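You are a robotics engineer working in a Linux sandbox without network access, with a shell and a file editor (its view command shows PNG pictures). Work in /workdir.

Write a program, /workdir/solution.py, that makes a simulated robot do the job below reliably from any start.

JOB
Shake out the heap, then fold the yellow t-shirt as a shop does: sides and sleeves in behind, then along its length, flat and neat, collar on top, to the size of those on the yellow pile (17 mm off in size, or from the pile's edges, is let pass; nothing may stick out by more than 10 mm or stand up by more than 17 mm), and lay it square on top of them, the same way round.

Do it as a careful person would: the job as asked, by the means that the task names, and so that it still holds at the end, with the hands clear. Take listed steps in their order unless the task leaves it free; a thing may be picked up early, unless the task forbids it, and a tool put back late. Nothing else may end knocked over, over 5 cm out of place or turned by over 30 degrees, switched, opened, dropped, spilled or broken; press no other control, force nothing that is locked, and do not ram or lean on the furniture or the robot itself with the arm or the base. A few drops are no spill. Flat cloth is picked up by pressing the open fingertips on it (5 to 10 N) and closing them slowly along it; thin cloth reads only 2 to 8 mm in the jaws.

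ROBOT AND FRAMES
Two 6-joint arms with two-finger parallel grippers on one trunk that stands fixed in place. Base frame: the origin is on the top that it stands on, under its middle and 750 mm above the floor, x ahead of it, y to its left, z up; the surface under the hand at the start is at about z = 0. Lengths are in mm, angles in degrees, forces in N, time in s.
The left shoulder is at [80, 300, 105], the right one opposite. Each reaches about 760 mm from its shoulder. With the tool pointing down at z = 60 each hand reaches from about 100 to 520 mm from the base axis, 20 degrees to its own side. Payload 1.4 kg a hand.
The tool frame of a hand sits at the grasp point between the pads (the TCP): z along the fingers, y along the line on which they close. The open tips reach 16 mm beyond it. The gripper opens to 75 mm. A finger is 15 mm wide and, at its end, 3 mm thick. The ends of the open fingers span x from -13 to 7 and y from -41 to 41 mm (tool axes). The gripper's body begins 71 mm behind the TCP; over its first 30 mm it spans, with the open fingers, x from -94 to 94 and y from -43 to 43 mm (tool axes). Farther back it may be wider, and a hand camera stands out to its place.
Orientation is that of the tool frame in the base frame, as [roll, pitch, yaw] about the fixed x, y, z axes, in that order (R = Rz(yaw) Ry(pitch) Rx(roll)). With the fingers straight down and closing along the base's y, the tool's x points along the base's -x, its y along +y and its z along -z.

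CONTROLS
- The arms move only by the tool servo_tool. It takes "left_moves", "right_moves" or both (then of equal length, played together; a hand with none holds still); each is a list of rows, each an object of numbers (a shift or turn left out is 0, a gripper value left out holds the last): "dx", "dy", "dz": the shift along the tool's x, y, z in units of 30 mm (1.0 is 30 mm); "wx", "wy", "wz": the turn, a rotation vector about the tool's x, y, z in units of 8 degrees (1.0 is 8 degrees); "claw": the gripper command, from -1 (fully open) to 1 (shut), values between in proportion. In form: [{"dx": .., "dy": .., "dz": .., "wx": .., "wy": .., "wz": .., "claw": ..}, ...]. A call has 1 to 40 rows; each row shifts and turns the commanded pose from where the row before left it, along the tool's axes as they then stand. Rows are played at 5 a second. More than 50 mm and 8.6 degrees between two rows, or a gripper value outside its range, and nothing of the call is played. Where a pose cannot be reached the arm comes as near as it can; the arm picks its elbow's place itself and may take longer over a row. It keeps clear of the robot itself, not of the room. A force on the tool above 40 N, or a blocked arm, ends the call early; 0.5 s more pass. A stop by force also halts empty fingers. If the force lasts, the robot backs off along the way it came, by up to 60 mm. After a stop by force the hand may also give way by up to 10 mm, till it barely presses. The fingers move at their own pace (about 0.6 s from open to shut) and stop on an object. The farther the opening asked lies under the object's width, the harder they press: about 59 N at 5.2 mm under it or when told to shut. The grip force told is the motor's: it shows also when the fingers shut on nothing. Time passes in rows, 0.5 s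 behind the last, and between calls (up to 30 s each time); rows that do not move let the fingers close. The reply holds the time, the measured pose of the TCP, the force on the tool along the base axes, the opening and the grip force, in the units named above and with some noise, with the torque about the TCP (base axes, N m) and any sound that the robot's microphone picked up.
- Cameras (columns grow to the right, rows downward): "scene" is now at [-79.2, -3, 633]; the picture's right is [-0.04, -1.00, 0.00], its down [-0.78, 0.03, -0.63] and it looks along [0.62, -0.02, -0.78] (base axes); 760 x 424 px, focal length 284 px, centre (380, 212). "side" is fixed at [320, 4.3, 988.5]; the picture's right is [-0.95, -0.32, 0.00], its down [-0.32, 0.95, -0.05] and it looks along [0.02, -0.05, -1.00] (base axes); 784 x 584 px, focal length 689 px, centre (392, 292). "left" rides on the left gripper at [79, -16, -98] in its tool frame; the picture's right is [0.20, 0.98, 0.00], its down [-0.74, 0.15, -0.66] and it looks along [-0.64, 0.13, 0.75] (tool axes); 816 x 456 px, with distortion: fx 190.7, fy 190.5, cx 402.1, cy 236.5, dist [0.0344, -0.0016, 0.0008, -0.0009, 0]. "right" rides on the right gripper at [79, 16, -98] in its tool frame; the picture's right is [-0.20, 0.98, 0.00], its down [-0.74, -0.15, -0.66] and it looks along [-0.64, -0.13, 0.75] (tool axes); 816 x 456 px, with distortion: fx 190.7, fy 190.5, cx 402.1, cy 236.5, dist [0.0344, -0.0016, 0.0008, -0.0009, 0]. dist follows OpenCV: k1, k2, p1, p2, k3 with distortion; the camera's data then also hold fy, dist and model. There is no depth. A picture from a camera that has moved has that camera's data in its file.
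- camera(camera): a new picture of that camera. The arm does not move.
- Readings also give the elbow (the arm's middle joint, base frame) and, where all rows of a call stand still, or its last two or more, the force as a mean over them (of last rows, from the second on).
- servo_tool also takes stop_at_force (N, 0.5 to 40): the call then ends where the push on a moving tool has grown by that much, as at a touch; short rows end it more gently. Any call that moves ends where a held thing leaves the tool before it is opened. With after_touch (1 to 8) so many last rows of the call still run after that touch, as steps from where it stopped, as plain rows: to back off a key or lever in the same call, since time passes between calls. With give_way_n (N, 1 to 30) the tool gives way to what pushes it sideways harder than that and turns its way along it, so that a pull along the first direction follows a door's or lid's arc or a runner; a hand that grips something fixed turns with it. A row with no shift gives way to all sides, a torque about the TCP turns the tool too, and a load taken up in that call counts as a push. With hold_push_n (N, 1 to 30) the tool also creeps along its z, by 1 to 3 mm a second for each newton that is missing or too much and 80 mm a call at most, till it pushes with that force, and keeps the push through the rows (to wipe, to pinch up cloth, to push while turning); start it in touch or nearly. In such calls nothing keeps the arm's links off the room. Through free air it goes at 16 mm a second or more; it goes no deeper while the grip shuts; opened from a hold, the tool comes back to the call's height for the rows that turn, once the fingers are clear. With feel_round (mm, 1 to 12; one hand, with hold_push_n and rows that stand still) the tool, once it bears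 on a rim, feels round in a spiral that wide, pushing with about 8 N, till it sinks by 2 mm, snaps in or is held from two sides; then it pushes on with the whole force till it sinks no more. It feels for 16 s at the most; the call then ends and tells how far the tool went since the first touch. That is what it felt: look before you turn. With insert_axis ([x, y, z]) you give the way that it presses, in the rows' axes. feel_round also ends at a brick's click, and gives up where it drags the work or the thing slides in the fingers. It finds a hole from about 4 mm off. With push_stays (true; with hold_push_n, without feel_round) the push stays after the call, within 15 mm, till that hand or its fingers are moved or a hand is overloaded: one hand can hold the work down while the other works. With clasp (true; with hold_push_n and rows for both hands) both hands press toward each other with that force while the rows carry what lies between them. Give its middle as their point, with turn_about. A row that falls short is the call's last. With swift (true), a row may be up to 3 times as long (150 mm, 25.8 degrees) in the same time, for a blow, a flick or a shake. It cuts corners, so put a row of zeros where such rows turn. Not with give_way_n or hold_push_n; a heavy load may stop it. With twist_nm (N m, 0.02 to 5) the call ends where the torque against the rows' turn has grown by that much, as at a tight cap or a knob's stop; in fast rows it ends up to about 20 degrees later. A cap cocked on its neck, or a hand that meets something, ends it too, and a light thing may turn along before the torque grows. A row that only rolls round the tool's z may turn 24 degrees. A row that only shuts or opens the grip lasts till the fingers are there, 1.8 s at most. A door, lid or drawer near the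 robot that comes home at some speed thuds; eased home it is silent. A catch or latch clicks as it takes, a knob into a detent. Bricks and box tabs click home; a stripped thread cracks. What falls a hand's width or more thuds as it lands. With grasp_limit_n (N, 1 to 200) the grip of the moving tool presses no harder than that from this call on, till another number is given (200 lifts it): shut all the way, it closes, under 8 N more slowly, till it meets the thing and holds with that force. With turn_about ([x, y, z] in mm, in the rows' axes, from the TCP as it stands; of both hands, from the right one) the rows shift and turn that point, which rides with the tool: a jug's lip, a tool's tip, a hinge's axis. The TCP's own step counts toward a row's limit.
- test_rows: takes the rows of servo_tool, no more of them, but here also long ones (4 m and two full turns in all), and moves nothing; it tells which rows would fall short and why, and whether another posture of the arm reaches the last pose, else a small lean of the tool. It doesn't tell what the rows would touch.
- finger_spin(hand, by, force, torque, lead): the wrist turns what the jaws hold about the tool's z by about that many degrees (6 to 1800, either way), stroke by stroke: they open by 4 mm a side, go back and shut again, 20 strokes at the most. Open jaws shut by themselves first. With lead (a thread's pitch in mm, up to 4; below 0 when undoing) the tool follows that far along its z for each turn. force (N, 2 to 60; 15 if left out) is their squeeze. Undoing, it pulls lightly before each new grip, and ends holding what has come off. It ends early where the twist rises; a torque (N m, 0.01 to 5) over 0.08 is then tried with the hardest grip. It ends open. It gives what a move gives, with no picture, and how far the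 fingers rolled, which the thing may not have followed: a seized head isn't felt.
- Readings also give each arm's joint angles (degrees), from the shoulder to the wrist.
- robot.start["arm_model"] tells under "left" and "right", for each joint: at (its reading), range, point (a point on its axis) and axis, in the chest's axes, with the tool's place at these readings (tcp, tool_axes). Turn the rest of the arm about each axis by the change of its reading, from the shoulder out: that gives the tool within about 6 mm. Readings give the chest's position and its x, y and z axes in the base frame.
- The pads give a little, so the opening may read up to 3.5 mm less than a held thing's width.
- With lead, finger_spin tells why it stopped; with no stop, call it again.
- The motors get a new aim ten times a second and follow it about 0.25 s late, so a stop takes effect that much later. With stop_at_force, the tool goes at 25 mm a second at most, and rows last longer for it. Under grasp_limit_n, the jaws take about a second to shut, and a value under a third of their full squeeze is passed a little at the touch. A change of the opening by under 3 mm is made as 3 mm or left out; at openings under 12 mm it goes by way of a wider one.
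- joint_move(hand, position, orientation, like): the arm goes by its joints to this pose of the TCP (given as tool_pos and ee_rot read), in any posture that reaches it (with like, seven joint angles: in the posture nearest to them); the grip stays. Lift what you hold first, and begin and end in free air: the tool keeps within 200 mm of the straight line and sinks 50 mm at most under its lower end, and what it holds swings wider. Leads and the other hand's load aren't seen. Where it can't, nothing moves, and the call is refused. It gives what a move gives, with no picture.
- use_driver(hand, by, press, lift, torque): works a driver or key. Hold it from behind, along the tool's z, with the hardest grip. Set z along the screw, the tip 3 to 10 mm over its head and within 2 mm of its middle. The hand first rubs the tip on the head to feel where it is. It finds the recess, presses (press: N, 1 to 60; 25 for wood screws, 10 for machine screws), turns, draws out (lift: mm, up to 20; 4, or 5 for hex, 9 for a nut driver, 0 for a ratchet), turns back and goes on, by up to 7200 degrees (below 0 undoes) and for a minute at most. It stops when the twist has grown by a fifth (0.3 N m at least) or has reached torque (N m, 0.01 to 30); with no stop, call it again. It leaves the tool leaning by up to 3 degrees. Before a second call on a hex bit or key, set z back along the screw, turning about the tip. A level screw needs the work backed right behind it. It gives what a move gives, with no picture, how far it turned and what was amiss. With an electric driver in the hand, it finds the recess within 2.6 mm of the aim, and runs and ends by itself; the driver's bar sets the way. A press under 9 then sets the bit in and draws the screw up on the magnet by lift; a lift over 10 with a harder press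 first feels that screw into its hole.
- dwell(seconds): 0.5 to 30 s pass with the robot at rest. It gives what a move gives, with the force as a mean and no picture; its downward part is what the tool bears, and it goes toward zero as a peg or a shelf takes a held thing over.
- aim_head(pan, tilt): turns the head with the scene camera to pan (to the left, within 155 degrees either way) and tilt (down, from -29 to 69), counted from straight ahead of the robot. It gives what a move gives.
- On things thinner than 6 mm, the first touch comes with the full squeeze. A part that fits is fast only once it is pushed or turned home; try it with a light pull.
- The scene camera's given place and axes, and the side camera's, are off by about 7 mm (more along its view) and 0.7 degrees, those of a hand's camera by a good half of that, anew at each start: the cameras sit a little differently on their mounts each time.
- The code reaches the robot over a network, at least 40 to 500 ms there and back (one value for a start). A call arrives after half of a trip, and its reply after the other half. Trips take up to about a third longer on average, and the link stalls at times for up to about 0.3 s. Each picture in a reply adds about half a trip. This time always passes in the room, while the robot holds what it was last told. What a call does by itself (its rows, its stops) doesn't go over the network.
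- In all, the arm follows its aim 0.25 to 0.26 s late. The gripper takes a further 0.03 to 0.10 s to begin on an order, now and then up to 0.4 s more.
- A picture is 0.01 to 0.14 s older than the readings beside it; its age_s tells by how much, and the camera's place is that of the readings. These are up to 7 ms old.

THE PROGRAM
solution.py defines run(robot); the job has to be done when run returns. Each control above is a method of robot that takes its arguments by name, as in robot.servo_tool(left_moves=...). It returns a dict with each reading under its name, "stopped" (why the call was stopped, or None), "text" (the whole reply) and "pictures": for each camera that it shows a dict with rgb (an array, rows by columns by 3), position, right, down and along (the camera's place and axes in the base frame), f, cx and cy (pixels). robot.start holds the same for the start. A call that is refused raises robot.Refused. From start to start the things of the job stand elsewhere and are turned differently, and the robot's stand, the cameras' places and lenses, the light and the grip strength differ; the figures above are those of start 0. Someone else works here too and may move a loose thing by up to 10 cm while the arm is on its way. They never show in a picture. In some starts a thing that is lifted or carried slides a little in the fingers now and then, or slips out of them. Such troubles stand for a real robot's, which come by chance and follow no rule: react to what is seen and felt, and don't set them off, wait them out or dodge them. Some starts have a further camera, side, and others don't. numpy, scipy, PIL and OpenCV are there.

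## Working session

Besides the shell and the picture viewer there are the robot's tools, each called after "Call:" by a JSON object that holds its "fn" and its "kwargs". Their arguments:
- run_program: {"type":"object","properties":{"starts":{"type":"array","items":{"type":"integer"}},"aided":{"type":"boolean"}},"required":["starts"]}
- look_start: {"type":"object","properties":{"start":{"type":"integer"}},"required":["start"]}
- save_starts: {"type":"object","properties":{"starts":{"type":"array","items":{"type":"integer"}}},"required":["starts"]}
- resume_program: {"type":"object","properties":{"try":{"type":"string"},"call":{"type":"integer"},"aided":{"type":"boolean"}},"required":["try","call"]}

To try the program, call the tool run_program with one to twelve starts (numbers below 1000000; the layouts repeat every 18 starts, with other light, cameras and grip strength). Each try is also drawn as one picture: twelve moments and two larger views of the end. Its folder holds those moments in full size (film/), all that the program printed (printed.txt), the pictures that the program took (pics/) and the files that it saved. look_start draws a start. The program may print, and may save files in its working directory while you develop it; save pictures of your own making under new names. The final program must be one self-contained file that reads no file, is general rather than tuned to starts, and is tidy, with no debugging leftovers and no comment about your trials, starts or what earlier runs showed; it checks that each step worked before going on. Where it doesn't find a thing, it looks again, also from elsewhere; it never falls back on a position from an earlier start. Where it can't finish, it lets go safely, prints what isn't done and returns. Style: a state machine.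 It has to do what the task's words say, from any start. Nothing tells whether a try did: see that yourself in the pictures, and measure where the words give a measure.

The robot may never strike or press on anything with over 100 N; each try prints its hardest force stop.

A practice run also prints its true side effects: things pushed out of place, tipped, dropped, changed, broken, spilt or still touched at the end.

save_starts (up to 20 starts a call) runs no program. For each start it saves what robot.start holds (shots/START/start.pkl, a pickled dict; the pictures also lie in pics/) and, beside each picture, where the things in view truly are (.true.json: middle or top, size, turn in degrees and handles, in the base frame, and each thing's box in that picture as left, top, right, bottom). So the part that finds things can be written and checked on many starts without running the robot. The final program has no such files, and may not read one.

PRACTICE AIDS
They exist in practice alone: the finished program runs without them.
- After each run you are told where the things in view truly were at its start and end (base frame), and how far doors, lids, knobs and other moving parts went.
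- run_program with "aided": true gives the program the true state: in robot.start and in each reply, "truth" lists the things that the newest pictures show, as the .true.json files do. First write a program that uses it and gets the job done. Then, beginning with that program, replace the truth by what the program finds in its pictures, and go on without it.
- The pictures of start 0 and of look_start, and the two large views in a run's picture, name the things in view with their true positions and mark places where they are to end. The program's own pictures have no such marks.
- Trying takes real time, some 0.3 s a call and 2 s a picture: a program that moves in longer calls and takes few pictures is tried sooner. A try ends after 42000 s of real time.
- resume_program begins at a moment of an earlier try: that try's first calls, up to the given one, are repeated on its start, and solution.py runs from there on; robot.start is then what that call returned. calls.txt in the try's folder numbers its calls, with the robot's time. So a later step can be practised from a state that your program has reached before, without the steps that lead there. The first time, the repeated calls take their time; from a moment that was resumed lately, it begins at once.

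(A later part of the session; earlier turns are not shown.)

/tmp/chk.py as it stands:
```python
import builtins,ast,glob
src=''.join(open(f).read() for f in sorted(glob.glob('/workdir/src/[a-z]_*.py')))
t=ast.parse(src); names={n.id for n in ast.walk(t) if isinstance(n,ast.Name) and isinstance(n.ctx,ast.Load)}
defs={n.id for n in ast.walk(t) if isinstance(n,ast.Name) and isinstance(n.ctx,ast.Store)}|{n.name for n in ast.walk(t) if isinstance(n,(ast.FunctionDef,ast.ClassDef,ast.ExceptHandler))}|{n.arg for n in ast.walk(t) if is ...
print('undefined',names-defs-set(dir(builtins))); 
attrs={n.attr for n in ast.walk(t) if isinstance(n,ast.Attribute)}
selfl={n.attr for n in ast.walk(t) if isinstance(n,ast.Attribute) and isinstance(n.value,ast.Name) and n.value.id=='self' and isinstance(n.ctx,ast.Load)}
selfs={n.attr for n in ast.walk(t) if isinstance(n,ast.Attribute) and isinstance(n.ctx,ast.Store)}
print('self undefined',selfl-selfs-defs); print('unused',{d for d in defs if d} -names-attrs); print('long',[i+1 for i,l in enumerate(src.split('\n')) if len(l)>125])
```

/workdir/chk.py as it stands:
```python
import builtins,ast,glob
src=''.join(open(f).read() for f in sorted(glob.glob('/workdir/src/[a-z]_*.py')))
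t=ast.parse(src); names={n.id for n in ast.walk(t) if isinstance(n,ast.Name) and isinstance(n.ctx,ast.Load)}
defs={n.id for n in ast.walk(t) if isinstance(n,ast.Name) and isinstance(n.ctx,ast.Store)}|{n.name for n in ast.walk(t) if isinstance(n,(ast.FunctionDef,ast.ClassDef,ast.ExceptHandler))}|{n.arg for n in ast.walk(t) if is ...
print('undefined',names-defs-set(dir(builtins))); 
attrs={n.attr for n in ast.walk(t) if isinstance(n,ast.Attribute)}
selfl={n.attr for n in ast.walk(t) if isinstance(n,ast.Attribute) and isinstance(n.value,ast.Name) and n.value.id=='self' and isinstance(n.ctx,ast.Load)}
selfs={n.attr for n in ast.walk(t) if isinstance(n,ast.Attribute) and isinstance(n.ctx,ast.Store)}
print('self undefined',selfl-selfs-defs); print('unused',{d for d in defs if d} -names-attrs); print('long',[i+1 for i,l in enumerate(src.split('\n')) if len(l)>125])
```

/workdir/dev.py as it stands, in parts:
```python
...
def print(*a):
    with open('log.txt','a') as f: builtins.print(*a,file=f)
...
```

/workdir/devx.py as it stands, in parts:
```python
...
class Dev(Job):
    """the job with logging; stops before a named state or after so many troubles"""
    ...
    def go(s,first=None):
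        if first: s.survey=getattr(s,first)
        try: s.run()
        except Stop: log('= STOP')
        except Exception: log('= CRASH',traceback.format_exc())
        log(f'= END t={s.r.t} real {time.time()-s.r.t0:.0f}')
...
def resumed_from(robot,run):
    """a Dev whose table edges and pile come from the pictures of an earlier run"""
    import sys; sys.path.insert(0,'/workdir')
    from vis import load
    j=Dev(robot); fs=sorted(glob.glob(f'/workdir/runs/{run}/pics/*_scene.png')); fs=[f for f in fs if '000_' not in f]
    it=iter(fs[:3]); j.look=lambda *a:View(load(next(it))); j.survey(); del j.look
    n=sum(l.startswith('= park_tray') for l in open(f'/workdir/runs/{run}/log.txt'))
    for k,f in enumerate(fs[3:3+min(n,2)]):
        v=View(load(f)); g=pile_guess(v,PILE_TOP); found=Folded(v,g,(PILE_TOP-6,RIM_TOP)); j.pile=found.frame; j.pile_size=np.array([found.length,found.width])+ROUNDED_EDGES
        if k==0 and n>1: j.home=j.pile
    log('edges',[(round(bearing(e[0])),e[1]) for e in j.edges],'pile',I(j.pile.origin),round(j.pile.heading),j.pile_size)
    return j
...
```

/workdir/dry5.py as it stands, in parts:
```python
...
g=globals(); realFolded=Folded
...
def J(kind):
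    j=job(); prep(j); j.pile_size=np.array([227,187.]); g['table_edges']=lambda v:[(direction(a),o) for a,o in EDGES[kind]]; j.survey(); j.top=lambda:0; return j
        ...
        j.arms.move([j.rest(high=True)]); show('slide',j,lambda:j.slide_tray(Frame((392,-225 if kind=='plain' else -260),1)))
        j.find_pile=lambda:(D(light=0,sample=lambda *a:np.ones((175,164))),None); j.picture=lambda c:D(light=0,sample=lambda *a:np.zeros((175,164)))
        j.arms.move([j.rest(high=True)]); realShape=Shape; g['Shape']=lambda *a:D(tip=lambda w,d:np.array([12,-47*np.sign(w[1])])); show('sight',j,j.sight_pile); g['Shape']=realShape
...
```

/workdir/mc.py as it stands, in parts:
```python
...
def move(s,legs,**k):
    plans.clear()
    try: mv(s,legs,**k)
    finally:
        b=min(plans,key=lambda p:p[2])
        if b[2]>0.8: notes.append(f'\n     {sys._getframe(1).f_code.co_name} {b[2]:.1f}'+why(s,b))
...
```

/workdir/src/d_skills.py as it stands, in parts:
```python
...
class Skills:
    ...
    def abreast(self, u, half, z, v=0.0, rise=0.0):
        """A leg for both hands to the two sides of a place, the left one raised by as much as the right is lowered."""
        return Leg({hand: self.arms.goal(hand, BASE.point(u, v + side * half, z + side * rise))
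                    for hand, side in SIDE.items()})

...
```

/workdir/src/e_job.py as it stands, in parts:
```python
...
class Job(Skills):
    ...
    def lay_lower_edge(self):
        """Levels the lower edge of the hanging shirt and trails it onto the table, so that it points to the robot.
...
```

```bash
cd /workdir && sed -i "s/j.find_pile=lambda:(D(light=0,sample=lambda \*a:np.ones((175,164))),None)/j.find_pile=lambda:D(light=0,sample=lambda *a:np.ones((175,164)))/; s/^EDGES={/EDGES={'shallow':((0,492),(90,425),(180,190),(-90,900)),/" dry5.py && for k in plain slant; do OMP_NUM_THREADS=1 python dry5.py $k > /tmp/dry_$k.txt 2>&1 & done; wait; OMP_NUM_THREADS=1 python dry5.py shallow > /tmp/dry_shallow.txt 2>&1; grep "TROUBLE\|Error" /tmp/dry_*.txt; for k in plain slant shallow; do head -24 /tmp/dry_$k.txt | cut -c1-200; done; sed -n 1,40p dry4.py | cut -c1-220
```

```text
===== plain [0, 0] 0.0
lay 240 0 215 6.7s
lay 225 4 260 6.7s
lay 150 0 420 7.1s STRAIN 1.56 [left 14/36 [234, 136, 493, 96, -90, 5] slack 35 body 134] STRAIN 1.18 [left 14/35 [252, 136, 489, 93, -79, 7] slack 37 body 163]
lay 165 30 390 8.1s
lay 165 -30 330 7.5s STRAIN 1.90 [left 20/35 [212, 81, 450, 86, -124, -7] slack -6 body 75] STRAIN 2.78 [left 19/36 [247, 81, 481, 74, -85, -2] slack 44 body 198]
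lay 220 0 340 6.7s
lay 220 20 400 7.3s
lay 190 -24 300 8.3s
hang left 200 15.6s
hang left 320 15.4s
hang left 520 13.0s
  stretch 5.9s
  trade 15.2s
hang right 200 15.6s
hang right 320 15.4s
hang right 520 13.0s
  stretch 5.9s
  trade 13.2s
turn_over 16.5s
spread 12.0s
take [330, -110] 66.0 [[0, 0, -24], [4, -3, 136]] 13.3s
take [330, 0] 0.0 [[0, 0, -90], [0, 0, 90]] 10.3s
take [122, 0] 0.0 [[-3, 4, -60], [7, 7, 45]] 9.9s
===== slant [28, -116] 15.0
lay 240 0 215 7.1s
lay 225 4 260 7.1s STRAIN 0.68 [right 22/30 [190, -274, 333, 57, 11, -7] slack 2 body 56]
lay 150 0 420 7.1s STRAIN 7.97 [right 23/38 [198, -207, 470, 77, 50, -6] slack -49 body 47] STRAIN 2.76 [right 15/35 [226, -207, 490, 131, 73, -19] slack 22 body 78] STRAIN 2.68 [right 15/34 [245, -20
lay 165 30 390 12.2s STRAIN 3.05 [right 20/36 [190, -152, 498, 111, 127, 45] slack -14 body 76] STRAIN 2.72 [right 19/34 [212, -152, 498, 119, 116, 34] slack -12 body 83] STRAIN 2.34 [right 18/33 [234
lay 165 -30 330 10.4s
lay 220 0 340 6.9s STRAIN 1.02 [right 20/28 [190, -277, 382, 59, 10, 2] slack -0 body 49]
lay 220 20 400 10.8s STRAIN 1.24 [right 16/36 [207, -225, 547, 129, 66, -21] slack 30 body 140] STRAIN 1.37 [right 15/35 [227, -225, 547, 128, 58, -24] slack 32 body 154] STRAIN 1.70 [right 16/34 [245
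lay 190 -24 300 9.4s
hang left 200 15.6s
hang left 320 15.4s
hang left 520 13.0s
  stretch 5.7s
  trade 14.0s
hang right 200 15.6s
hang right 320 15.4s
hang right 520 13.0s
  stretch 5.9s
  trade 15.4s
turn_over 16.5s
spread 11.2s
take [330, -110] 66.0 [[0, 0, -24], [4, -3, 136]] 13.3s
take [330, 0] 0.0 [[0, 0, -90], [0, 0, 90]] 10.3s
take [146, -84] 15.0 [[-6, 8, -50], [-14, 14, 135]] 13.1s STRAIN 0.55 [right 31/32 [183, -222, 49, -14, 14, 135] slack 9 body 8] STRAIN 0.55 [right 0/5 [183, -222, 49, -14, 14, 135] slack 9 body 8] ST
===== shallow [0, 0] 0.0
lay 240 0 215 6.7s
lay 225 4 260 6.5s
lay 150 0 420 7.1s STRAIN 2.61 [left 19/35 [190, 136, 446, 94, -119, -4] slack 3 body 42] STRAIN 1.75 [left 14/33 [223, 136, 493, 93, -93, 3] slack 34 body 133] STRAIN 1.37 [left 13/32 [243, 136, 493,
lay 165 30 390 8.3s
lay 165 -30 330 6.5s STRAIN 3.44 [left 26/37 [208, 81, 436, 66, -106, -8] slack 31 body 104] STRAIN 2.72 [left 21/36 [212, 81, 450, 88, -127, -23] slack -12 body 73] STRAIN 2.90 [left 20/35 [240, 81, 
lay 220 0 340 6.7s
lay 220 20 400 6.9s STRAIN 0.57 [left 20/27 [190, 234, 360, 48, -24, -19] slack 3 body 64]
lay 190 -24 300 7.3s STRAIN 3.34 [left 22/40 [201, 113, 459, 79, -104, -5] slack 31 body 101] STRAIN 2.80 [left 21/38 [221, 113, 459, 84, -98, -1] slack 33 body 110] STRAIN 2.31 [left 21/36 [240, 113,
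hang left 200 15.6s
hang left 320 15.4s
hang left 520 13.0s
  stretch 5.9s
  trade 15.2s
hang right 200 15.6s
hang right 320 15.4s
hang right 520 13.0s
  stretch 5.9s
  trade 13.2s
turn_over 16.5s
spread 12.0s
take [330, -110] 66.0 [[0, 0, -24], [4, -3, 136]] 13.3s
take [330, 0] 0.0 [[0, 0, -90], [0, 0, 90]] 10.3s
take [122, 0] 0.0 [[-3, 4, -60], [7, 7, 45]] 9.9s
exec(open('/workdir/dry2.py').read().split("if __name__")[0])
import fake
class Floor(Fake):
    floor=14.
    def rd(s):
        d=super().rd()
        for h in s.p:
            f=s.floor[h] if isinstance(s.floor,dict) else s.floor
            d[h+'_tool_pos'][2]=max(d[h+'_tool_pos'][2],f)
        return d
Fake=Floor
def prep(j):
    j.side=lambda:None; j.peek=lambda *a:None; j.look=lambda *a:D(ignore=lambda p:0,cloth=0,shows=lambda m,p:np.abs(j.shirt.local(p)[...,1])<110); j.picture=lambda *a:None; j.match=lambda *a:0
    pr=j.press
    def press(spots):
        j.robot.floor={h:spots[h].touch if h in spots else 0 for h in HANDS}; g=pr(spots); j.robot.floor=0; return g
    j.press=press
    mv=j.arms.move
    def move(legs,**k): mv(legs,**k); notes.append(str([I(j.arms.att[h]) for h in HANDS]).replace(' ',''))
    if VERB: j.arms.move=move
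VERB=0
if __name__=='__main__':
 for hx,hy,off in ((120,12,((3,-20),(0,-10))),(120,0,((0,0),(0,0))),(112,-10,((-12,-8),(-10,8))),(135,0,((5,10),(5,-10)))):
    j=job(); prep(j); j.pile=Frame((392,-225),1); j.pile_size=np.array([227,187.]); j.shirt=Frame((hx,hy),1)
    j.offset={h:np.array(o,float) for h,o in zip(HANDS,off)}
    globals()['Spread']=lambda sc,f,h:D(frame=f,length=430,half=88,shape=D(edge=lambda ax,sg,*k:[82*sg if ax else 0]))
    def take(f,*a):
        sp=f(None); j.pinch(sp,None); return sp
    j.take=take; j.shoulder_corner=lambda h,f,g:np.array([358,92*SIDE[h]])
    show('len',j,j.fold_length)
    j.find_pile=lambda:(None,D(frame=j.pile,shape=D(marks=np.array([[45,0]]))))
    j.offset={h:np.array(o,float) for h,o in zip(HANDS,off)}
    show('sight',j,j.sight_pile)
    j.shirt=Frame((hx+272,5),181)
    g=globals(); g['Folded']=lambda sc,f,h:D(frame=f); g['lying']=lambda *a:D(edge=lambda ax,sg,*k:[88*sg if ax else -108])
    j.take=lambda f,*a:j.pinch(f(None),None)
    show('stack',j,j.stack)
 j=job(); prep(j); j.arms.gap=dict(left=0.,right=0.); j.arms.move([j.along_hem(420,146,490,82)]); j.half_span=146; show('spread',j,j.spread)
```

```bash
cd /workdir && sed -n '/def lay_lower_edge/,/def turn_over/p' /tmp/src_bak_068/e_job.py; cat > /tmp/d6.py <<'E'
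exec(open('/workdir/dry5.py').read().split("for kind in sys.argv")[0])
g['log']=lambda *a:print(*[round(x) if isinstance(x,float) else x for x in a],end=' ')
for kind in sys.argv[1:]:
    for half,tilt,dep,mid in ((240,0,215,0),(225,4,260,0),(150,0,420,0),(165,30,390,-30),(165,-30,330,30),(220,0,340,0),(220,20,400,-20),(190,-24,300,20),(140,0,400,0),(200,-10,230,0)):
        j=J(kind); j.arms.move([j.abreast(400,half,490)]); j.half_span=half; j.drape=D(tilt=tilt,middle=mid,depth=dep)
        try: j.lay_lower_edge()
        except Trouble as t: print('TROUBLE',t,end='')
        print(kind,half,tilt,dep)
E
(OMP_NUM_THREADS=1 python /tmp/d6.py plain shallow > /tmp/o1 &  OMP_NUM_THREADS=1 python /tmp/d6.py slant > /tmp/o2; wait); sleep 1; cat /tmp/o1 /tmp/o2; grep -h -B3 "^= lay_lower_edge" runs/069_*/log.txt runs/067_*/log.txt | grep -o "half.*" 
```

```text
    def lay_lower_edge(self):
        """Levels the lower edge of the hanging shirt and trails it onto the table, so that it points to the robot."""
        drape = self.drape
        half, rise = (self.half_span - 14) * direction(-np.clip(drape.tilt, -30, 30))
        v, depth = np.clip(-drape.middle, -50, 50), min(0.8 * drape.depth + 82, 420)
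        for near in (232, 256, 280, 304):
            way_down = [self.abreast(u, half, depth + z, v, rise)
                        for u, z in ((near + 20, 75), (near, 28), (near + 100, -18), (450, -55), (455, -125))]
            if self.arms.plan(way_down[:3])[2] < 0.4:
                break
        log('=   lay from', near)
        self.arms.move(way_down[:2] + [Leg({}, rows=3)] + way_down[2:] + [self.abreast(445, min(half, 165), 58, v)]
                       + self.release(HANDS, 40, 80) + [self.rest()])
        self.hem = Frame((320, 0))
        return self.take_hem

    def turn_over(self):
=   lay from 212 430 plain 240 0 215
=   lay from 212 430 plain 225 4 260
=   lay from 256 430 plain 150 0 420
=   lay from 212 430 plain 165 30 390
=   lay from 278 430 plain 165 -30 330
=   lay from 212 430 plain 220 0 340
=   lay from 212 430 plain 220 20 400
=   lay from 212 430 plain 190 -24 300
=   lay from 234 430 plain 140 0 400
=   lay from 212 430 plain 200 -10 230
=   lay from 190 324 shallow 240 0 215
=   lay from 190 324 shallow 225 4 260
=   lay from 256 324 shallow 150 0 420
=   lay from 212 324 shallow 165 30 390
=   lay from 278 324 shallow 165 -30 330
=   lay from 190 324 shallow 220 0 340
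=   lay from 190 324 shallow 220 20 400
=   lay from 212 324 shallow 190 -24 300
=   lay from 256 324 shallow 140 0 400
=   lay from 190 324 shallow 200 -10 230
=   lay from 190 359 slant 240 0 215
=   lay from 190 359 slant 225 4 260
=   lay from 256 359 slant 150 0 420
=   lay from 300 359 TROUBLE no clear way for the armslant 165 30 390
=   lay from 234 359 slant 165 -30 330
=   lay from 212 359 slant 220 0 340
=   lay from 190 359 slant 220 20 400
=   lay from 212 359 slant 190 -24 300
=   lay from 212 359 slant 140 0 400
=   lay from 190 359 slant 200 -10 230
half 182 tilt/dep/w/over/mid [-2, 285, 246, 15, 6]
half 193 tilt/dep/w/over/mid [4, 271, 288, -4, 16]
half 222 tilt/dep/w/over/mid [2, 240, 300, 2, 13]
half 192 tilt/dep/w/over/mid [6, 309, 276, 2, -9]
half 133 tilt/dep/w/over/mid [-22, 284, 276, 11, 105]
half 222 tilt/dep/w/over/mid [2, 238, 282, -2, 10]
half 183 tilt/dep/w/over/mid [-16, 321, 282, 5, 35]
half 211 tilt/dep/w/over/mid [-8, 237, 294, -6, -30]
half 222 tilt/dep/w/over/mid [2, 242, 276, 7, -21]
half 238 tilt/dep/w/over/mid [-2, 285, 330, -2, 23]
half 180 tilt/dep/w/over/mid [4, 260, 252, 10, 9]
half 202 tilt/dep/w/over/mid [2, 220, 288, -2, -32]
half 212 tilt/dep/w/over/mid [2, 229, 288, 0, -39]
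half 212 tilt/dep/w/over/mid [2, 258, 300, 0, 2]
half 214 tilt/dep/w/over/mid [-2, 236, 288, 6, 3]
half 218 tilt/dep/w/over/mid [0, 278, 264, 9, 10]
half 221 tilt/dep/w/over/mid [-4, 227, 288, 0, -26]
half 200 tilt/dep/w/over/mid [10, 245, 270, -3, 30]
half 182 tilt/dep/w/over/mid [6, 258, 306, 35, 2]
half 218 tilt/dep/w/over/mid [-4, 226, 294, -5, -24]
half 174 tilt/dep/w/over/mid [-8, 272, 288, -1, 33]
half 140 tilt/dep/w/over/mid [18, 280, 234, 14, 5]
half 191 tilt/dep/w/over/mid [-12, 308, 276, 5, 47]
half 201 tilt/dep/w/over/mid [-6, 215, 288, -6, 39]
half 223 tilt/dep/w/over/mid [-6, 258, 288, 3, -22]
half 199 tilt/dep/w/over/mid [0, 238, 264, 0, -28]
half 183 tilt/dep/w/over/mid [-4, 268, 300, -1, -40]
half 238 tilt/dep/w/over/mid [4, 211, 246, 16, 11]
half 221 tilt/dep/w/over/mid [0, 280, 306, 0, 32]
half 222 tilt/dep/w/over/mid [4, 269, 324, -6, 27]
half 202 tilt/dep/w/over/mid [8, 288, 282, 3, 13]
half 222 tilt/dep/w/over/mid [0, 259, 288, -3, 22]
half 239 tilt/dep/w/over/mid [2, 235, 288, 1, -23]
```

```bash
cd /workdir && python /tmp/un.py 069 | cut -c1-420; head -12 runs/069_start242/calls.txt | cut -c1-200
```

```text
234 
    grab@23 H342 H473 S(h222 t40 d196 w330 o38 P) T314 S(h182 t-2 d285 w246 o15) LAY HEM141(h145 t-12 d374 w258 o79 P) SPREAD 
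    FOLD@160 
    grab@440 H292 H348 H318 H521 S(h199 t8 d216 w228 o123) T289 S(h152 t-22 d230 w270 o66) T313 S(h220 t26 d126 w306 o25) T291 S(h193 t4 d271 w288 o-4) LAY HEM145(h149 t-28 d351 w252 o76 P) SPREAD 
    FOLD@689 
    grab@758
236 
    grab@22 H208 H392 S(h222 t2 d240 w300 o2) LAY HEM !no cloth is seen on the table 
    grab@101 !the heap is not seen 
    grab@111 !the heap is not seen 
    grab@121 !the heap is not seen 
    grab@135 !the heap is not seen 
    grab@145 !the heap is not seen 
    grab@156 !the heap is not seen
237 
    grab@30 H326 H396 S(h180 t-20 d155 w282 o99) T268 S(h202 t36 d274 w234 o73) T421 S(h192 t6 d309 w276 o2 P) LAY HEM140(h144 t16 d374 w252 o60) TURN HEMr137(h141 t-2 d402 w258 o75 P) SPREAD 
    FOLD@291 
    grab@335 !a move was stopped 
    grab@358 H318 H390 S(h201 t-14 d106 w300 o64) U H411 S(h183 t-14 d82 w264 o89) U H397 S(h198 t40 d166 w234 o10) T196 S(h133 t-22 d284 w276 o11) LAY HEM !the hem does not lie open 
    grab@578 H282 H506 S(h201 t2 d243 w162 o165) T
239 
    grab@27 H380 H550 S(h222 t8 d241 w228 o78 P) T320 S(h222 t2 d238 w282 o-2) LAY HEM139(h143 t-6 d368 w246 o83 P) SPREAD 
    FOLD@184 
    grab@480 H314 H472 S(h243 t-18 d160 w282 o98) T274 S(h189 t18 d262 w270 o90) T338 S(h240 t-16 d145 w258 o109) T271 S(h178 t-28 d91 w288 o78) U H
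241 
    grab@10 H234 H478 S(h183 t-16 d321 w282 o5) LAY HEM138(h142 t-12 d392 w246 o95 P) SPREAD 
    FOLD@135 
    grab@454 H267 H266 H512 S(h242 t-16 d132 w318 o77) T244 S(h178 t30 d200 w210 o113) T255 S(h162 t28 d113 w144 o50) U H363 H506 S(h160 t6 d283 w222 o89) T
242 
    grab@10 H382 H479 S(h242 t20 d225 w270 o104 P) T365 S(h211 t-8 d237 w294 o-6) LAY HEM144(h148 t-10 d385 w282 o68 P) SPREAD 
    FOLD@164
244 
    grab@39 H361 H434 S(h221 t28 d201 w216 o127) T268 S(h198 t40 d200 w186 o82) T312 S(h239 t20 d235 w246 o99 P) T327 S(h222 t2 d242 w276 o7) LAY HEM137(h141 t-14 d358 w246 o73 P) SPREAD HEM145(h149 t-4 d370 w258 o80 P) SPREAD 
    FOLD@289
245 
    grab@31 H361 H432 S(h202 t-8 d142 w192 o167) T214 S(h161 t28 d276 w204 o28) T348 S(h180 t-4 d171 w204 o39) T228 S(h180 t28 d111 w216 o29) U H410 S(h182 t40 d240 w216 o72 P) T297 S(h194 t40 d175 w246 o19) T228 S(h162 t40 d132 w90 o168) U H434 S(h238 t34 d132 w270 o17) T230 S(h153 t-14 d80 w306 o-5) U H578 S(h160 t22 d195 w210 o0) T173 H457 S(h240 t-16 d230 w288 o119) T333 S(h238 t-2 d285 w330 o-2) LAY HEM150(h154 
    FOLD@656
246 
    grab@26 H358 H437 S(h222 t36 d154 w288 o-1) T216 S(h138 t18 d68 w312 o-9) U H446 S(h218 t28 d131 w264 o32) U H451 S(h202 t20 d189 w240 o88 P) T298 S(h180 t4 d260 w252 o10) LAY HEM134(h140 t-10 d359 w246 o48 P) SPREAD 
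    FOLD@297 
    grab@370 H319 H362 H375 H441 S(h201 t40 d176 w234 o68) T259 S(h178 t40 d288 w210 o77) T306 S(h220 t10 d234 w222 o82) T277 S(h179 t14 d185 w228 o137) T262 S(h200 t26 d125 w222 o82) U H
248 
    grab@25 H339 H446 S(h238 t32 d175 w348 o33 P) T329 S(h202 t2 d220 w288 o-2) LAY HEM145(h149 t14 d370 w246 o95 P) SPREAD 
    FOLD@175 
    grab@320 H114 H353 H447 S(h212 t2 d229 w288 o0) LAY HEM142(h146 t-6 d364 w246 o99 P) SPREAD 
    FOLD@462 
    grab@541 H288 H409 S(h199 t-16 d120 w270 o99) T203 S(h151 t-14 d95 w276 o69) U H
249 
    grab@24 H239 H440 S(h212 t2 d258 w300 o0) LAY HEM146(h150 t34 d343 w222 o72 P) SPREAD 
    FOLD@143
251 
    grab@28 H392 H311 H384 H316 H384 H406 S(h240 t26 d183 w252 o75 P) T335 S(h214 t-2 d236 w288 o6) LAY HEM !no cloth is seen on the table 
    grab@267 !the heap is not seen 
    grab@280 !the heap is not seen 
    grab@292 !the heap is not seen 
    grab@310 !the heap is not seen 
    grab@323 !the heap is not seen 
    grab@336 !the heap is not seen
1 1.7 s aim_head
2 1.9 s camera
3 3.7 s aim_head
4 4.0 s camera
5 5.8 s aim_head
6 6.0 s camera
7 9.0 s servo_tool
8 10.3 s aim_head
9 10.5 s camera
10 11.6 s servo_tool
11 13.4 s aim_head
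12 13.6 s camera
```

```bash
cd /workdir && cat > solution.py <<'E'
exec(open('/workdir/devx.py').read())
@guarded
def run(robot):
    j=Dev(robot); j.limit=780; j.unfold_limit=380; j.max_troubles=5; j.go()
E
sed -i 's/; j.pile_size=np.array(\[found.length,found.width\])+ROUNDED_EDGES//; s/,j.pile_size)/)/' devx.py; python chk.py; (OMP_NUM_THREADS=1 python mc.py stack 12 1 | tail -3)
```

```text
undefined {'log', 'I'}
self undefined set()
unused {'_', 'run', 'Job'}
long [1079, 1322, 1396, 1464, 1578]
[386, 29, 184] e93 [[1, -5], [2, -10]] 21.3s
[382, 15, 177] e90 [[-4, 6], [9, -19]] 19.8s
[376, 1, 180] e90 [[-3, 0], [-6, 3]] 19.8s
```

Call:
{"fn": "run_program", "kwargs": {"starts": [254,269,253,257,259,266,265,264,262,263,256,268], "aided": true}}

```text
start 254: the program ran to its end; ended at 397 s after 205 calls; force stops 0; side effects: rs tee is still touched; picture: runs/072_start254/film.png
truly, at the start (base frame, mm): yellow t-shirt middle [352.0, 95.0, 33.0], its own corners (two of the hem, then the upper outer ends) [[365.0, 117.0, 1.0], [364.0, 65.0, 2.0], [399.0, 17.0, 1.0], [296.0, 136.0, 1.0]], the middle of its top edge [359.0, 70.0, 69.0], 18% lying open; folded yellow t-shirt middle [308.0, -399.0, 35.0], turned 72.0 degrees; folded yellow t-shirt middle [310.0, -394.0, 14.0], turned 70.0 degrees; stock tray middle [309.0, -396.0, 11.0], turned 71.0 degrees
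truly, at the end (base frame, mm): yellow t-shirt middle [412.0, 118.0, 361.0], its own corners (two of the hem, then the upper outer ends) [[376.0, 18.0, 131.0], [423.0, 130.0, 194.0], [409.0, 183.0, 496.0], [413.0, 85.0, 364.0]], the middle of its top edge [427.0, 202.0, 515.0], 15% lying open

start 269: the program ran to its end; ended at 553 s after 262 calls; force stops 0; side effects: rs tray was pushed out of place; picture: runs/072_start269/film.png
truly, at the start (base frame, mm): yellow t-shirt middle [327.0, 85.0, 33.0], its own corners (two of the hem, then the upper outer ends) [[347.0, 100.0, 1.0], [326.0, 52.0, 2.0], [338.0, -6.0, 1.0], [292.0, 144.0, 1.0]], the middle of its top edge [323.0, 59.0, 69.0], 18% lying open; folded yellow t-shirt middle [299.0, -328.0, 35.0], turned 115.0 degrees; folded yellow t-shirt middle [296.0, -321.0, 14.0], turned 113.0 degrees; stock tray middle [298.0, -325.0, 11.0], turned 114.0 degrees
truly, at the end (base frame, mm): yellow t-shirt middle [338.0, 67.0, 32.0], its own corners (two of the hem, then the upper outer ends) [[280.0, -7.0, 2.0], [317.0, 35.0, 30.0], [289.0, 39.0, 42.0], [363.0, 52.0, 2.0]], the middle of its top edge [235.0, 15.0, 4.0], 18% lying open; folded yellow t-shirt middle [307.0, -382.0, 35.0], turned 87.0 degrees; folded yellow t-shirt middle [306.0, -374.0, 14.0], turned 86.0 degrees; stock tray middle [307.0, -377.0, 11.0], turned 87.0 degrees
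check_stack: the shirt does not lie square on the pile

start 253: the program ran to its end; ended at 385 s after 176 calls; force stops 0; side effects: rs tee is still touched; picture: runs/072_start253/film.png
truly, at the start (base frame, mm): yellow t-shirt middle [381.0, -38.0, 33.0], its own corners (two of the hem, then the upper outer ends) [[398.0, -19.0, 1.0], [385.0, -70.0, 2.0], [409.0, -125.0, 1.0], [335.0, 14.0, 1.0]], the middle of its top edge [381.0, -64.0, 69.0], 18% lying open; folded yellow t-shirt middle [323.0, -430.0, 35.0], turned 84.0 degrees; folded yellow t-shirt middle [323.0, -419.0, 14.0], turned 82.0 degrees; stock tray middle [323.0, -427.0, 11.0], turned 83.0 degrees
truly, at the end (base frame, mm): yellow t-shirt middle [411.0, 18.0, 444.0], its own corners (two of the hem, then the upper outer ends) [[384.0, -56.0, 320.0], [406.0, -242.0, 479.0], [440.0, -58.0, 270.0], [408.0, 241.0, 497.0]], the middle of its top edge [427.0, 172.0, 385.0], 19% lying open
check_folded: the folded shirt is not neat or not of the pile's size

start 257: the program ran to its end; ended at 496 s after 244 calls; force stops 0; side effects: rs tray was pushed out of place; picture: runs/072_start257/film.png
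truly, at the start (base frame, mm): yellow t-shirt middle [311.0, 181.0, 33.0], its own corners (two of the hem, then the upper outer ends) [[332.0, 194.0, 1.0], [306.0, 149.0, 2.0], [314.0, 90.0, 1.0], [281.0, 243.0, 1.0]], the middle of its top edge [304.0, 155.0, 69.0], 18% lying open; folded yellow t-shirt middle [294.0, -223.0, 35.0], turned 99.0 degrees; folded yellow t-shirt middle [290.0, -223.0, 14.0], turned 98.0 degrees; stock tray middle [293.0, -220.0, 11.0], turned 99.0 degrees
truly, at the end (base frame, mm): yellow t-shirt middle [360.0, 85.0, 32.0], its own corners (two of the hem, then the upper outer ends) [[381.0, 41.0, 2.0], [355.0, 103.0, 4.0], [324.0, 41.0, 52.0], [319.0, 55.0, 50.0]], the middle of its top edge [262.0, 43.0, 10.0], 20% lying open; folded yellow t-shirt middle [318.0, -402.0, 35.0], turned 90.0 degrees; folded yellow t-shirt middle [317.0, -396.0, 14.0], turned 89.0 degrees; stock tray middle [318.0, -391.0, 11.0], turned 90.0 degrees
check_stack: the shirt does not lie square on the pile

start 259: the program ran to its end; ended at 787 s after 392 calls; force stops 0; side effects: rs tray was pushed out of place; picture: runs/072_start259/film.png
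truly, at the start (base frame, mm): yellow t-shirt middle [318.0, -63.0, 33.0], its own corners (two of the hem, then the upper outer ends) [[333.0, -43.0, 1.0], [326.0, -94.0, 2.0], [356.0, -146.0, 1.0], [266.0, -17.0, 1.0]], the middle of its top edge [322.0, -90.0, 69.0], 18% lying open; folded yellow t-shirt middle [293.0, -483.0, 35.0], turned 95.0 degrees; folded yellow t-shirt middle [289.0, -481.0, 14.0], turned 94.0 degrees; stock tray middle [293.0, -480.0, 11.0], turned 94.0 degrees
truly, at the end (base frame, mm): yellow t-shirt middle [409.0, -258.0, 58.0], its own corners (two of the hem, then the upper outer ends) [[358.0, -355.0, 33.0], [317.0, -239.0, 47.0], [347.0, -226.0, 55.0], [366.0, -314.0, 58.0]], the middle of its top edge [302.0, -282.0, 47.0], 28% lying open; folded yellow t-shirt middle [393.0, -247.0, 35.0], turned 92.0 degrees; folded yellow t-shirt middle [390.0, -242.0, 14.0], turned 90.0 degrees; stock tray middle [394.0, -239.0, 11.0], turned 90.0 degrees

start 266: the program ran to its end; ended at 403 s after 216 calls; force stops 2, the hardest at 40 N; side effects: rs tray was pushed out of place; rs tee is still touched; picture: runs/072_start266/film.png
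truly, at the start (base frame, mm): yellow t-shirt middle [216.0, 92.0, 33.0], its own corners (two of the hem, then the upper outer ends) [[210.0, 117.0, 1.0], [246.0, 79.0, 2.0], [305.0, 69.0, 1.0], [148.0, 82.0, 1.0]], the middle of its top edge [239.0, 78.0, 69.0], 18% lying open; folded yellow t-shirt middle [516.0, -195.0, 35.0], turned 126.0 degrees; folded yellow t-shirt middle [508.0, -186.0, 14.0], turned 125.0 degrees; stock tray middle [514.0, -193.0, 11.0], turned 126.0 degrees
truly, at the end (base frame, mm): yellow t-shirt middle [409.0, 29.0, 423.0], its own corners (two of the hem, then the upper outer ends) [[398.0, -184.0, 434.0], [425.0, -21.0, 435.0], [449.0, 188.0, 471.0], [414.0, -59.0, 213.0]], the middle of its top edge [434.0, 150.0, 311.0], 14% lying open
fold_side: a move was stopped

start 265: the program ran to its end; ended at 489 s after 224 calls; force stops 0; side effects: none; picture: runs/072_start265/film.png
truly, at the start (base frame, mm): yellow t-shirt middle [319.0, -73.0, 33.0], its own corners (two of the hem, then the upper outer ends) [[336.0, -55.0, 1.0], [323.0, -105.0, 2.0], [345.0, -160.0, 1.0], [274.0, -20.0, 1.0]], the middle of its top edge [319.0, -99.0, 69.0], 18% lying open; folded yellow t-shirt middle [309.0, -438.0, 35.0], turned 102.0 degrees; folded yellow t-shirt middle [305.0, -438.0, 14.0], turned 100.0 degrees; stock tray middle [308.0, -435.0, 11.0], turned 101.0 degrees
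truly, at the end (base frame, mm): yellow t-shirt middle [336.0, -439.0, 57.0], its own corners (two of the hem, then the upper outer ends) [[243.0, -485.0, 50.0], [225.0, -411.0, 51.0], [284.0, -415.0, 58.0], [288.0, -472.0, 67.0]], the middle of its top edge [227.0, -451.0, 47.0], 28% lying open; folded yellow t-shirt middle [326.0, -437.0, 35.0], turned 100.0 degrees; folded yellow t-shirt middle [322.0, -437.0, 14.0], turned 99.0 degrees; stock tray middle [324.0, -433.0, 11.0], turned 100.0 degrees
done: the shirt lies folded on the pile

start 264: the program ran to its end; ended at 389 s after 206 calls; force stops 0; side effects: rs tray was pushed out of place; rs tee is still touched; picture: runs/072_start264/film.png
truly, at the start (base frame, mm): yellow t-shirt middle [409.0, 231.0, 33.0], its own corners (two of the hem, then the upper outer ends) [[415.0, 255.0, 1.0], [429.0, 205.0, 2.0], [477.0, 169.0, 1.0], [344.0, 253.0, 1.0]], the middle of its top edge [423.0, 208.0, 69.0], 18% lying open; folded yellow t-shirt middle [370.0, -207.0, 35.0], turned 85.0 degrees; folded yellow t-shirt middle [369.0, -198.0, 14.0], turned 84.0 degrees; stock tray middle [370.0, -204.0, 11.0], turned 85.0 degrees
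truly, at the end (base frame, mm): yellow t-shirt middle [421.0, -31.0, 372.0], its own corners (two of the hem, then the upper outer ends) [[413.0, 176.0, 298.0], [406.0, 169.0, 442.0], [405.0, -155.0, 368.0], [474.0, -111.0, 219.0]], the middle of its top edge [416.0, -176.0, 403.0], 16% lying open

start 262: the program ran to its end; ended at 414 s after 221 calls; force stops 0; side effects: rs tray was pushed out of place; rs tee is still touched; picture: runs/072_start262/film.png
truly, at the start (base frame, mm): yellow t-shirt middle [346.0, 422.0, 33.0], its own corners (two of the hem, then the upper outer ends) [[352.0, 446.0, 1.0], [364.0, 396.0, 2.0], [410.0, 357.0, 1.0], [282.0, 447.0, 1.0]], the middle of its top edge [358.0, 399.0, 69.0], 18% lying open; folded yellow t-shirt middle [351.0, -31.0, 35.0], turned 71.0 degrees; folded yellow t-shirt middle [353.0, -27.0, 14.0], turned 69.0 degrees; stock tray middle [352.0, -28.0, 11.0], turned 70.0 degrees
truly, at the end (base frame, mm): yellow t-shirt middle [418.0, 20.0, 442.0], its own corners (two of the hem, then the upper outer ends) [[441.0, -223.0, 450.0], [412.0, -78.0, 503.0], [417.0, 244.0, 447.0], [419.0, -30.0, 244.0]], the middle of its top edge [427.0, 184.0, 396.0], 18% lying open

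start 263: the program ran to its end; ended at 603 s after 288 calls; force stops 0; side effects: none; picture: runs/072_start263/film.png
truly, at the start (base frame, mm): yellow t-shirt middle [364.0, 56.0, 33.0], its own corners (two of the hem, then the upper outer ends) [[382.0, 74.0, 1.0], [367.0, 24.0, 2.0], [389.0, -32.0, 1.0], [320.0, 110.0, 1.0]], the middle of its top edge [364.0, 30.0, 69.0], 18% lying open; folded yellow t-shirt middle [317.0, -203.0, 35.0], turned 65.0 degrees; folded yellow t-shirt middle [320.0, -203.0, 14.0], turned 64.0 degrees; stock tray middle [318.0, -201.0, 11.0], turned 65.0 degrees
truly, at the end (base frame, mm): yellow t-shirt middle [318.0, -203.0, 57.0], its own corners (two of the hem, then the upper outer ends) [[213.0, -231.0, 50.0], [252.0, -119.0, 50.0], [317.0, -191.0, 65.0], [294.0, -142.0, 61.0]], the middle of its top edge [214.0, -142.0, 47.0], 28% lying open; folded yellow t-shirt middle [310.0, -192.0, 35.0], turned 65.0 degrees; folded yellow t-shirt middle [313.0, -191.0, 14.0], turned 63.0 degrees; stock tray middle [312.0, -188.0, 11.0], turned 64.0 degrees
done: the shirt lies folded on the pile

start 256: the program ran to its end; ended at 512 s after 246 calls; force stops 0; side effects: rs tray was pushed out of place; picture: runs/072_start256/film.png
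truly, at the start (base frame, mm): yellow t-shirt middle [324.0, 96.0, 33.0], its own corners (two of the hem, then the upper outer ends) [[340.0, 116.0, 1.0], [331.0, 64.0, 2.0], [358.0, 11.0, 1.0], [275.0, 145.0, 1.0]], the middle of its top edge [326.0, 70.0, 69.0], 18% lying open; folded yellow t-shirt middle [344.0, -266.0, 35.0], turned 119.0 degrees; folded yellow t-shirt middle [341.0, -258.0, 14.0], turned 117.0 degrees; stock tray middle [343.0, -263.0, 11.0], turned 118.0 degrees
truly, at the end (base frame, mm): yellow t-shirt middle [353.0, 79.0, 31.0], its own corners (two of the hem, then the upper outer ends) [[394.0, 0.0, 2.0], [379.0, 78.0, 2.0], [301.0, 23.0, 44.0], [295.0, 55.0, 1.0]], the middle of its top edge [294.0, -14.0, 4.0], 18% lying open; folded yellow t-shirt middle [303.0, -398.0, 35.0], turned 87.0 degrees; folded yellow t-shirt middle [302.0, -389.0, 14.0], turned 86.0 degrees; stock tray middle [303.0, -394.0, 11.0], turned 87.0 degrees
check_stack: the shirt does not lie square on the pile

start 268: the program ran to its end; ended at 491 s after 266 calls; force stops 0; side effects: rs tray was pushed out of place; picture: runs/072_start268/film.png
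truly, at the start (base frame, mm): yellow t-shirt middle [390.0, -102.0, 33.0], its own corners (two of the hem, then the upper outer ends) [[402.0, -80.0, 1.0], [402.0, -132.0, 2.0], [437.0, -180.0, 1.0], [334.0, -62.0, 1.0]], the middle of its top edge [397.0, -128.0, 69.0], 18% lying open; folded yellow t-shirt middle [321.0, -454.0, 35.0], turned 114.0 degrees; folded yellow t-shirt middle [318.0, -448.0, 14.0], turned 112.0 degrees; stock tray middle [320.0, -451.0, 11.0], turned 113.0 degrees
truly, at the end (base frame, mm): yellow t-shirt middle [316.0, -438.0, 56.0], its own corners (two of the hem, then the upper outer ends) [[426.0, -472.0, 45.0], [316.0, -548.0, 56.0], [302.0, -476.0, 59.0], [289.0, -474.0, 53.0]], the middle of its top edge [407.0, -516.0, 47.0], 30% lying open; folded yellow t-shirt middle [301.0, -464.0, 35.0], turned -149.0 degrees; folded yellow t-shirt middle [295.0, -466.0, 14.0], turned -150.0 degrees; stock tray middle [307.0, -461.0, 11.0], turned -147.0 degrees
return_tray: the tray does not get to its place
return_tray: the tray's rim is not where it was seen
return_tray: the tray's rim is not where it was seen
not done: putting the tray back
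```

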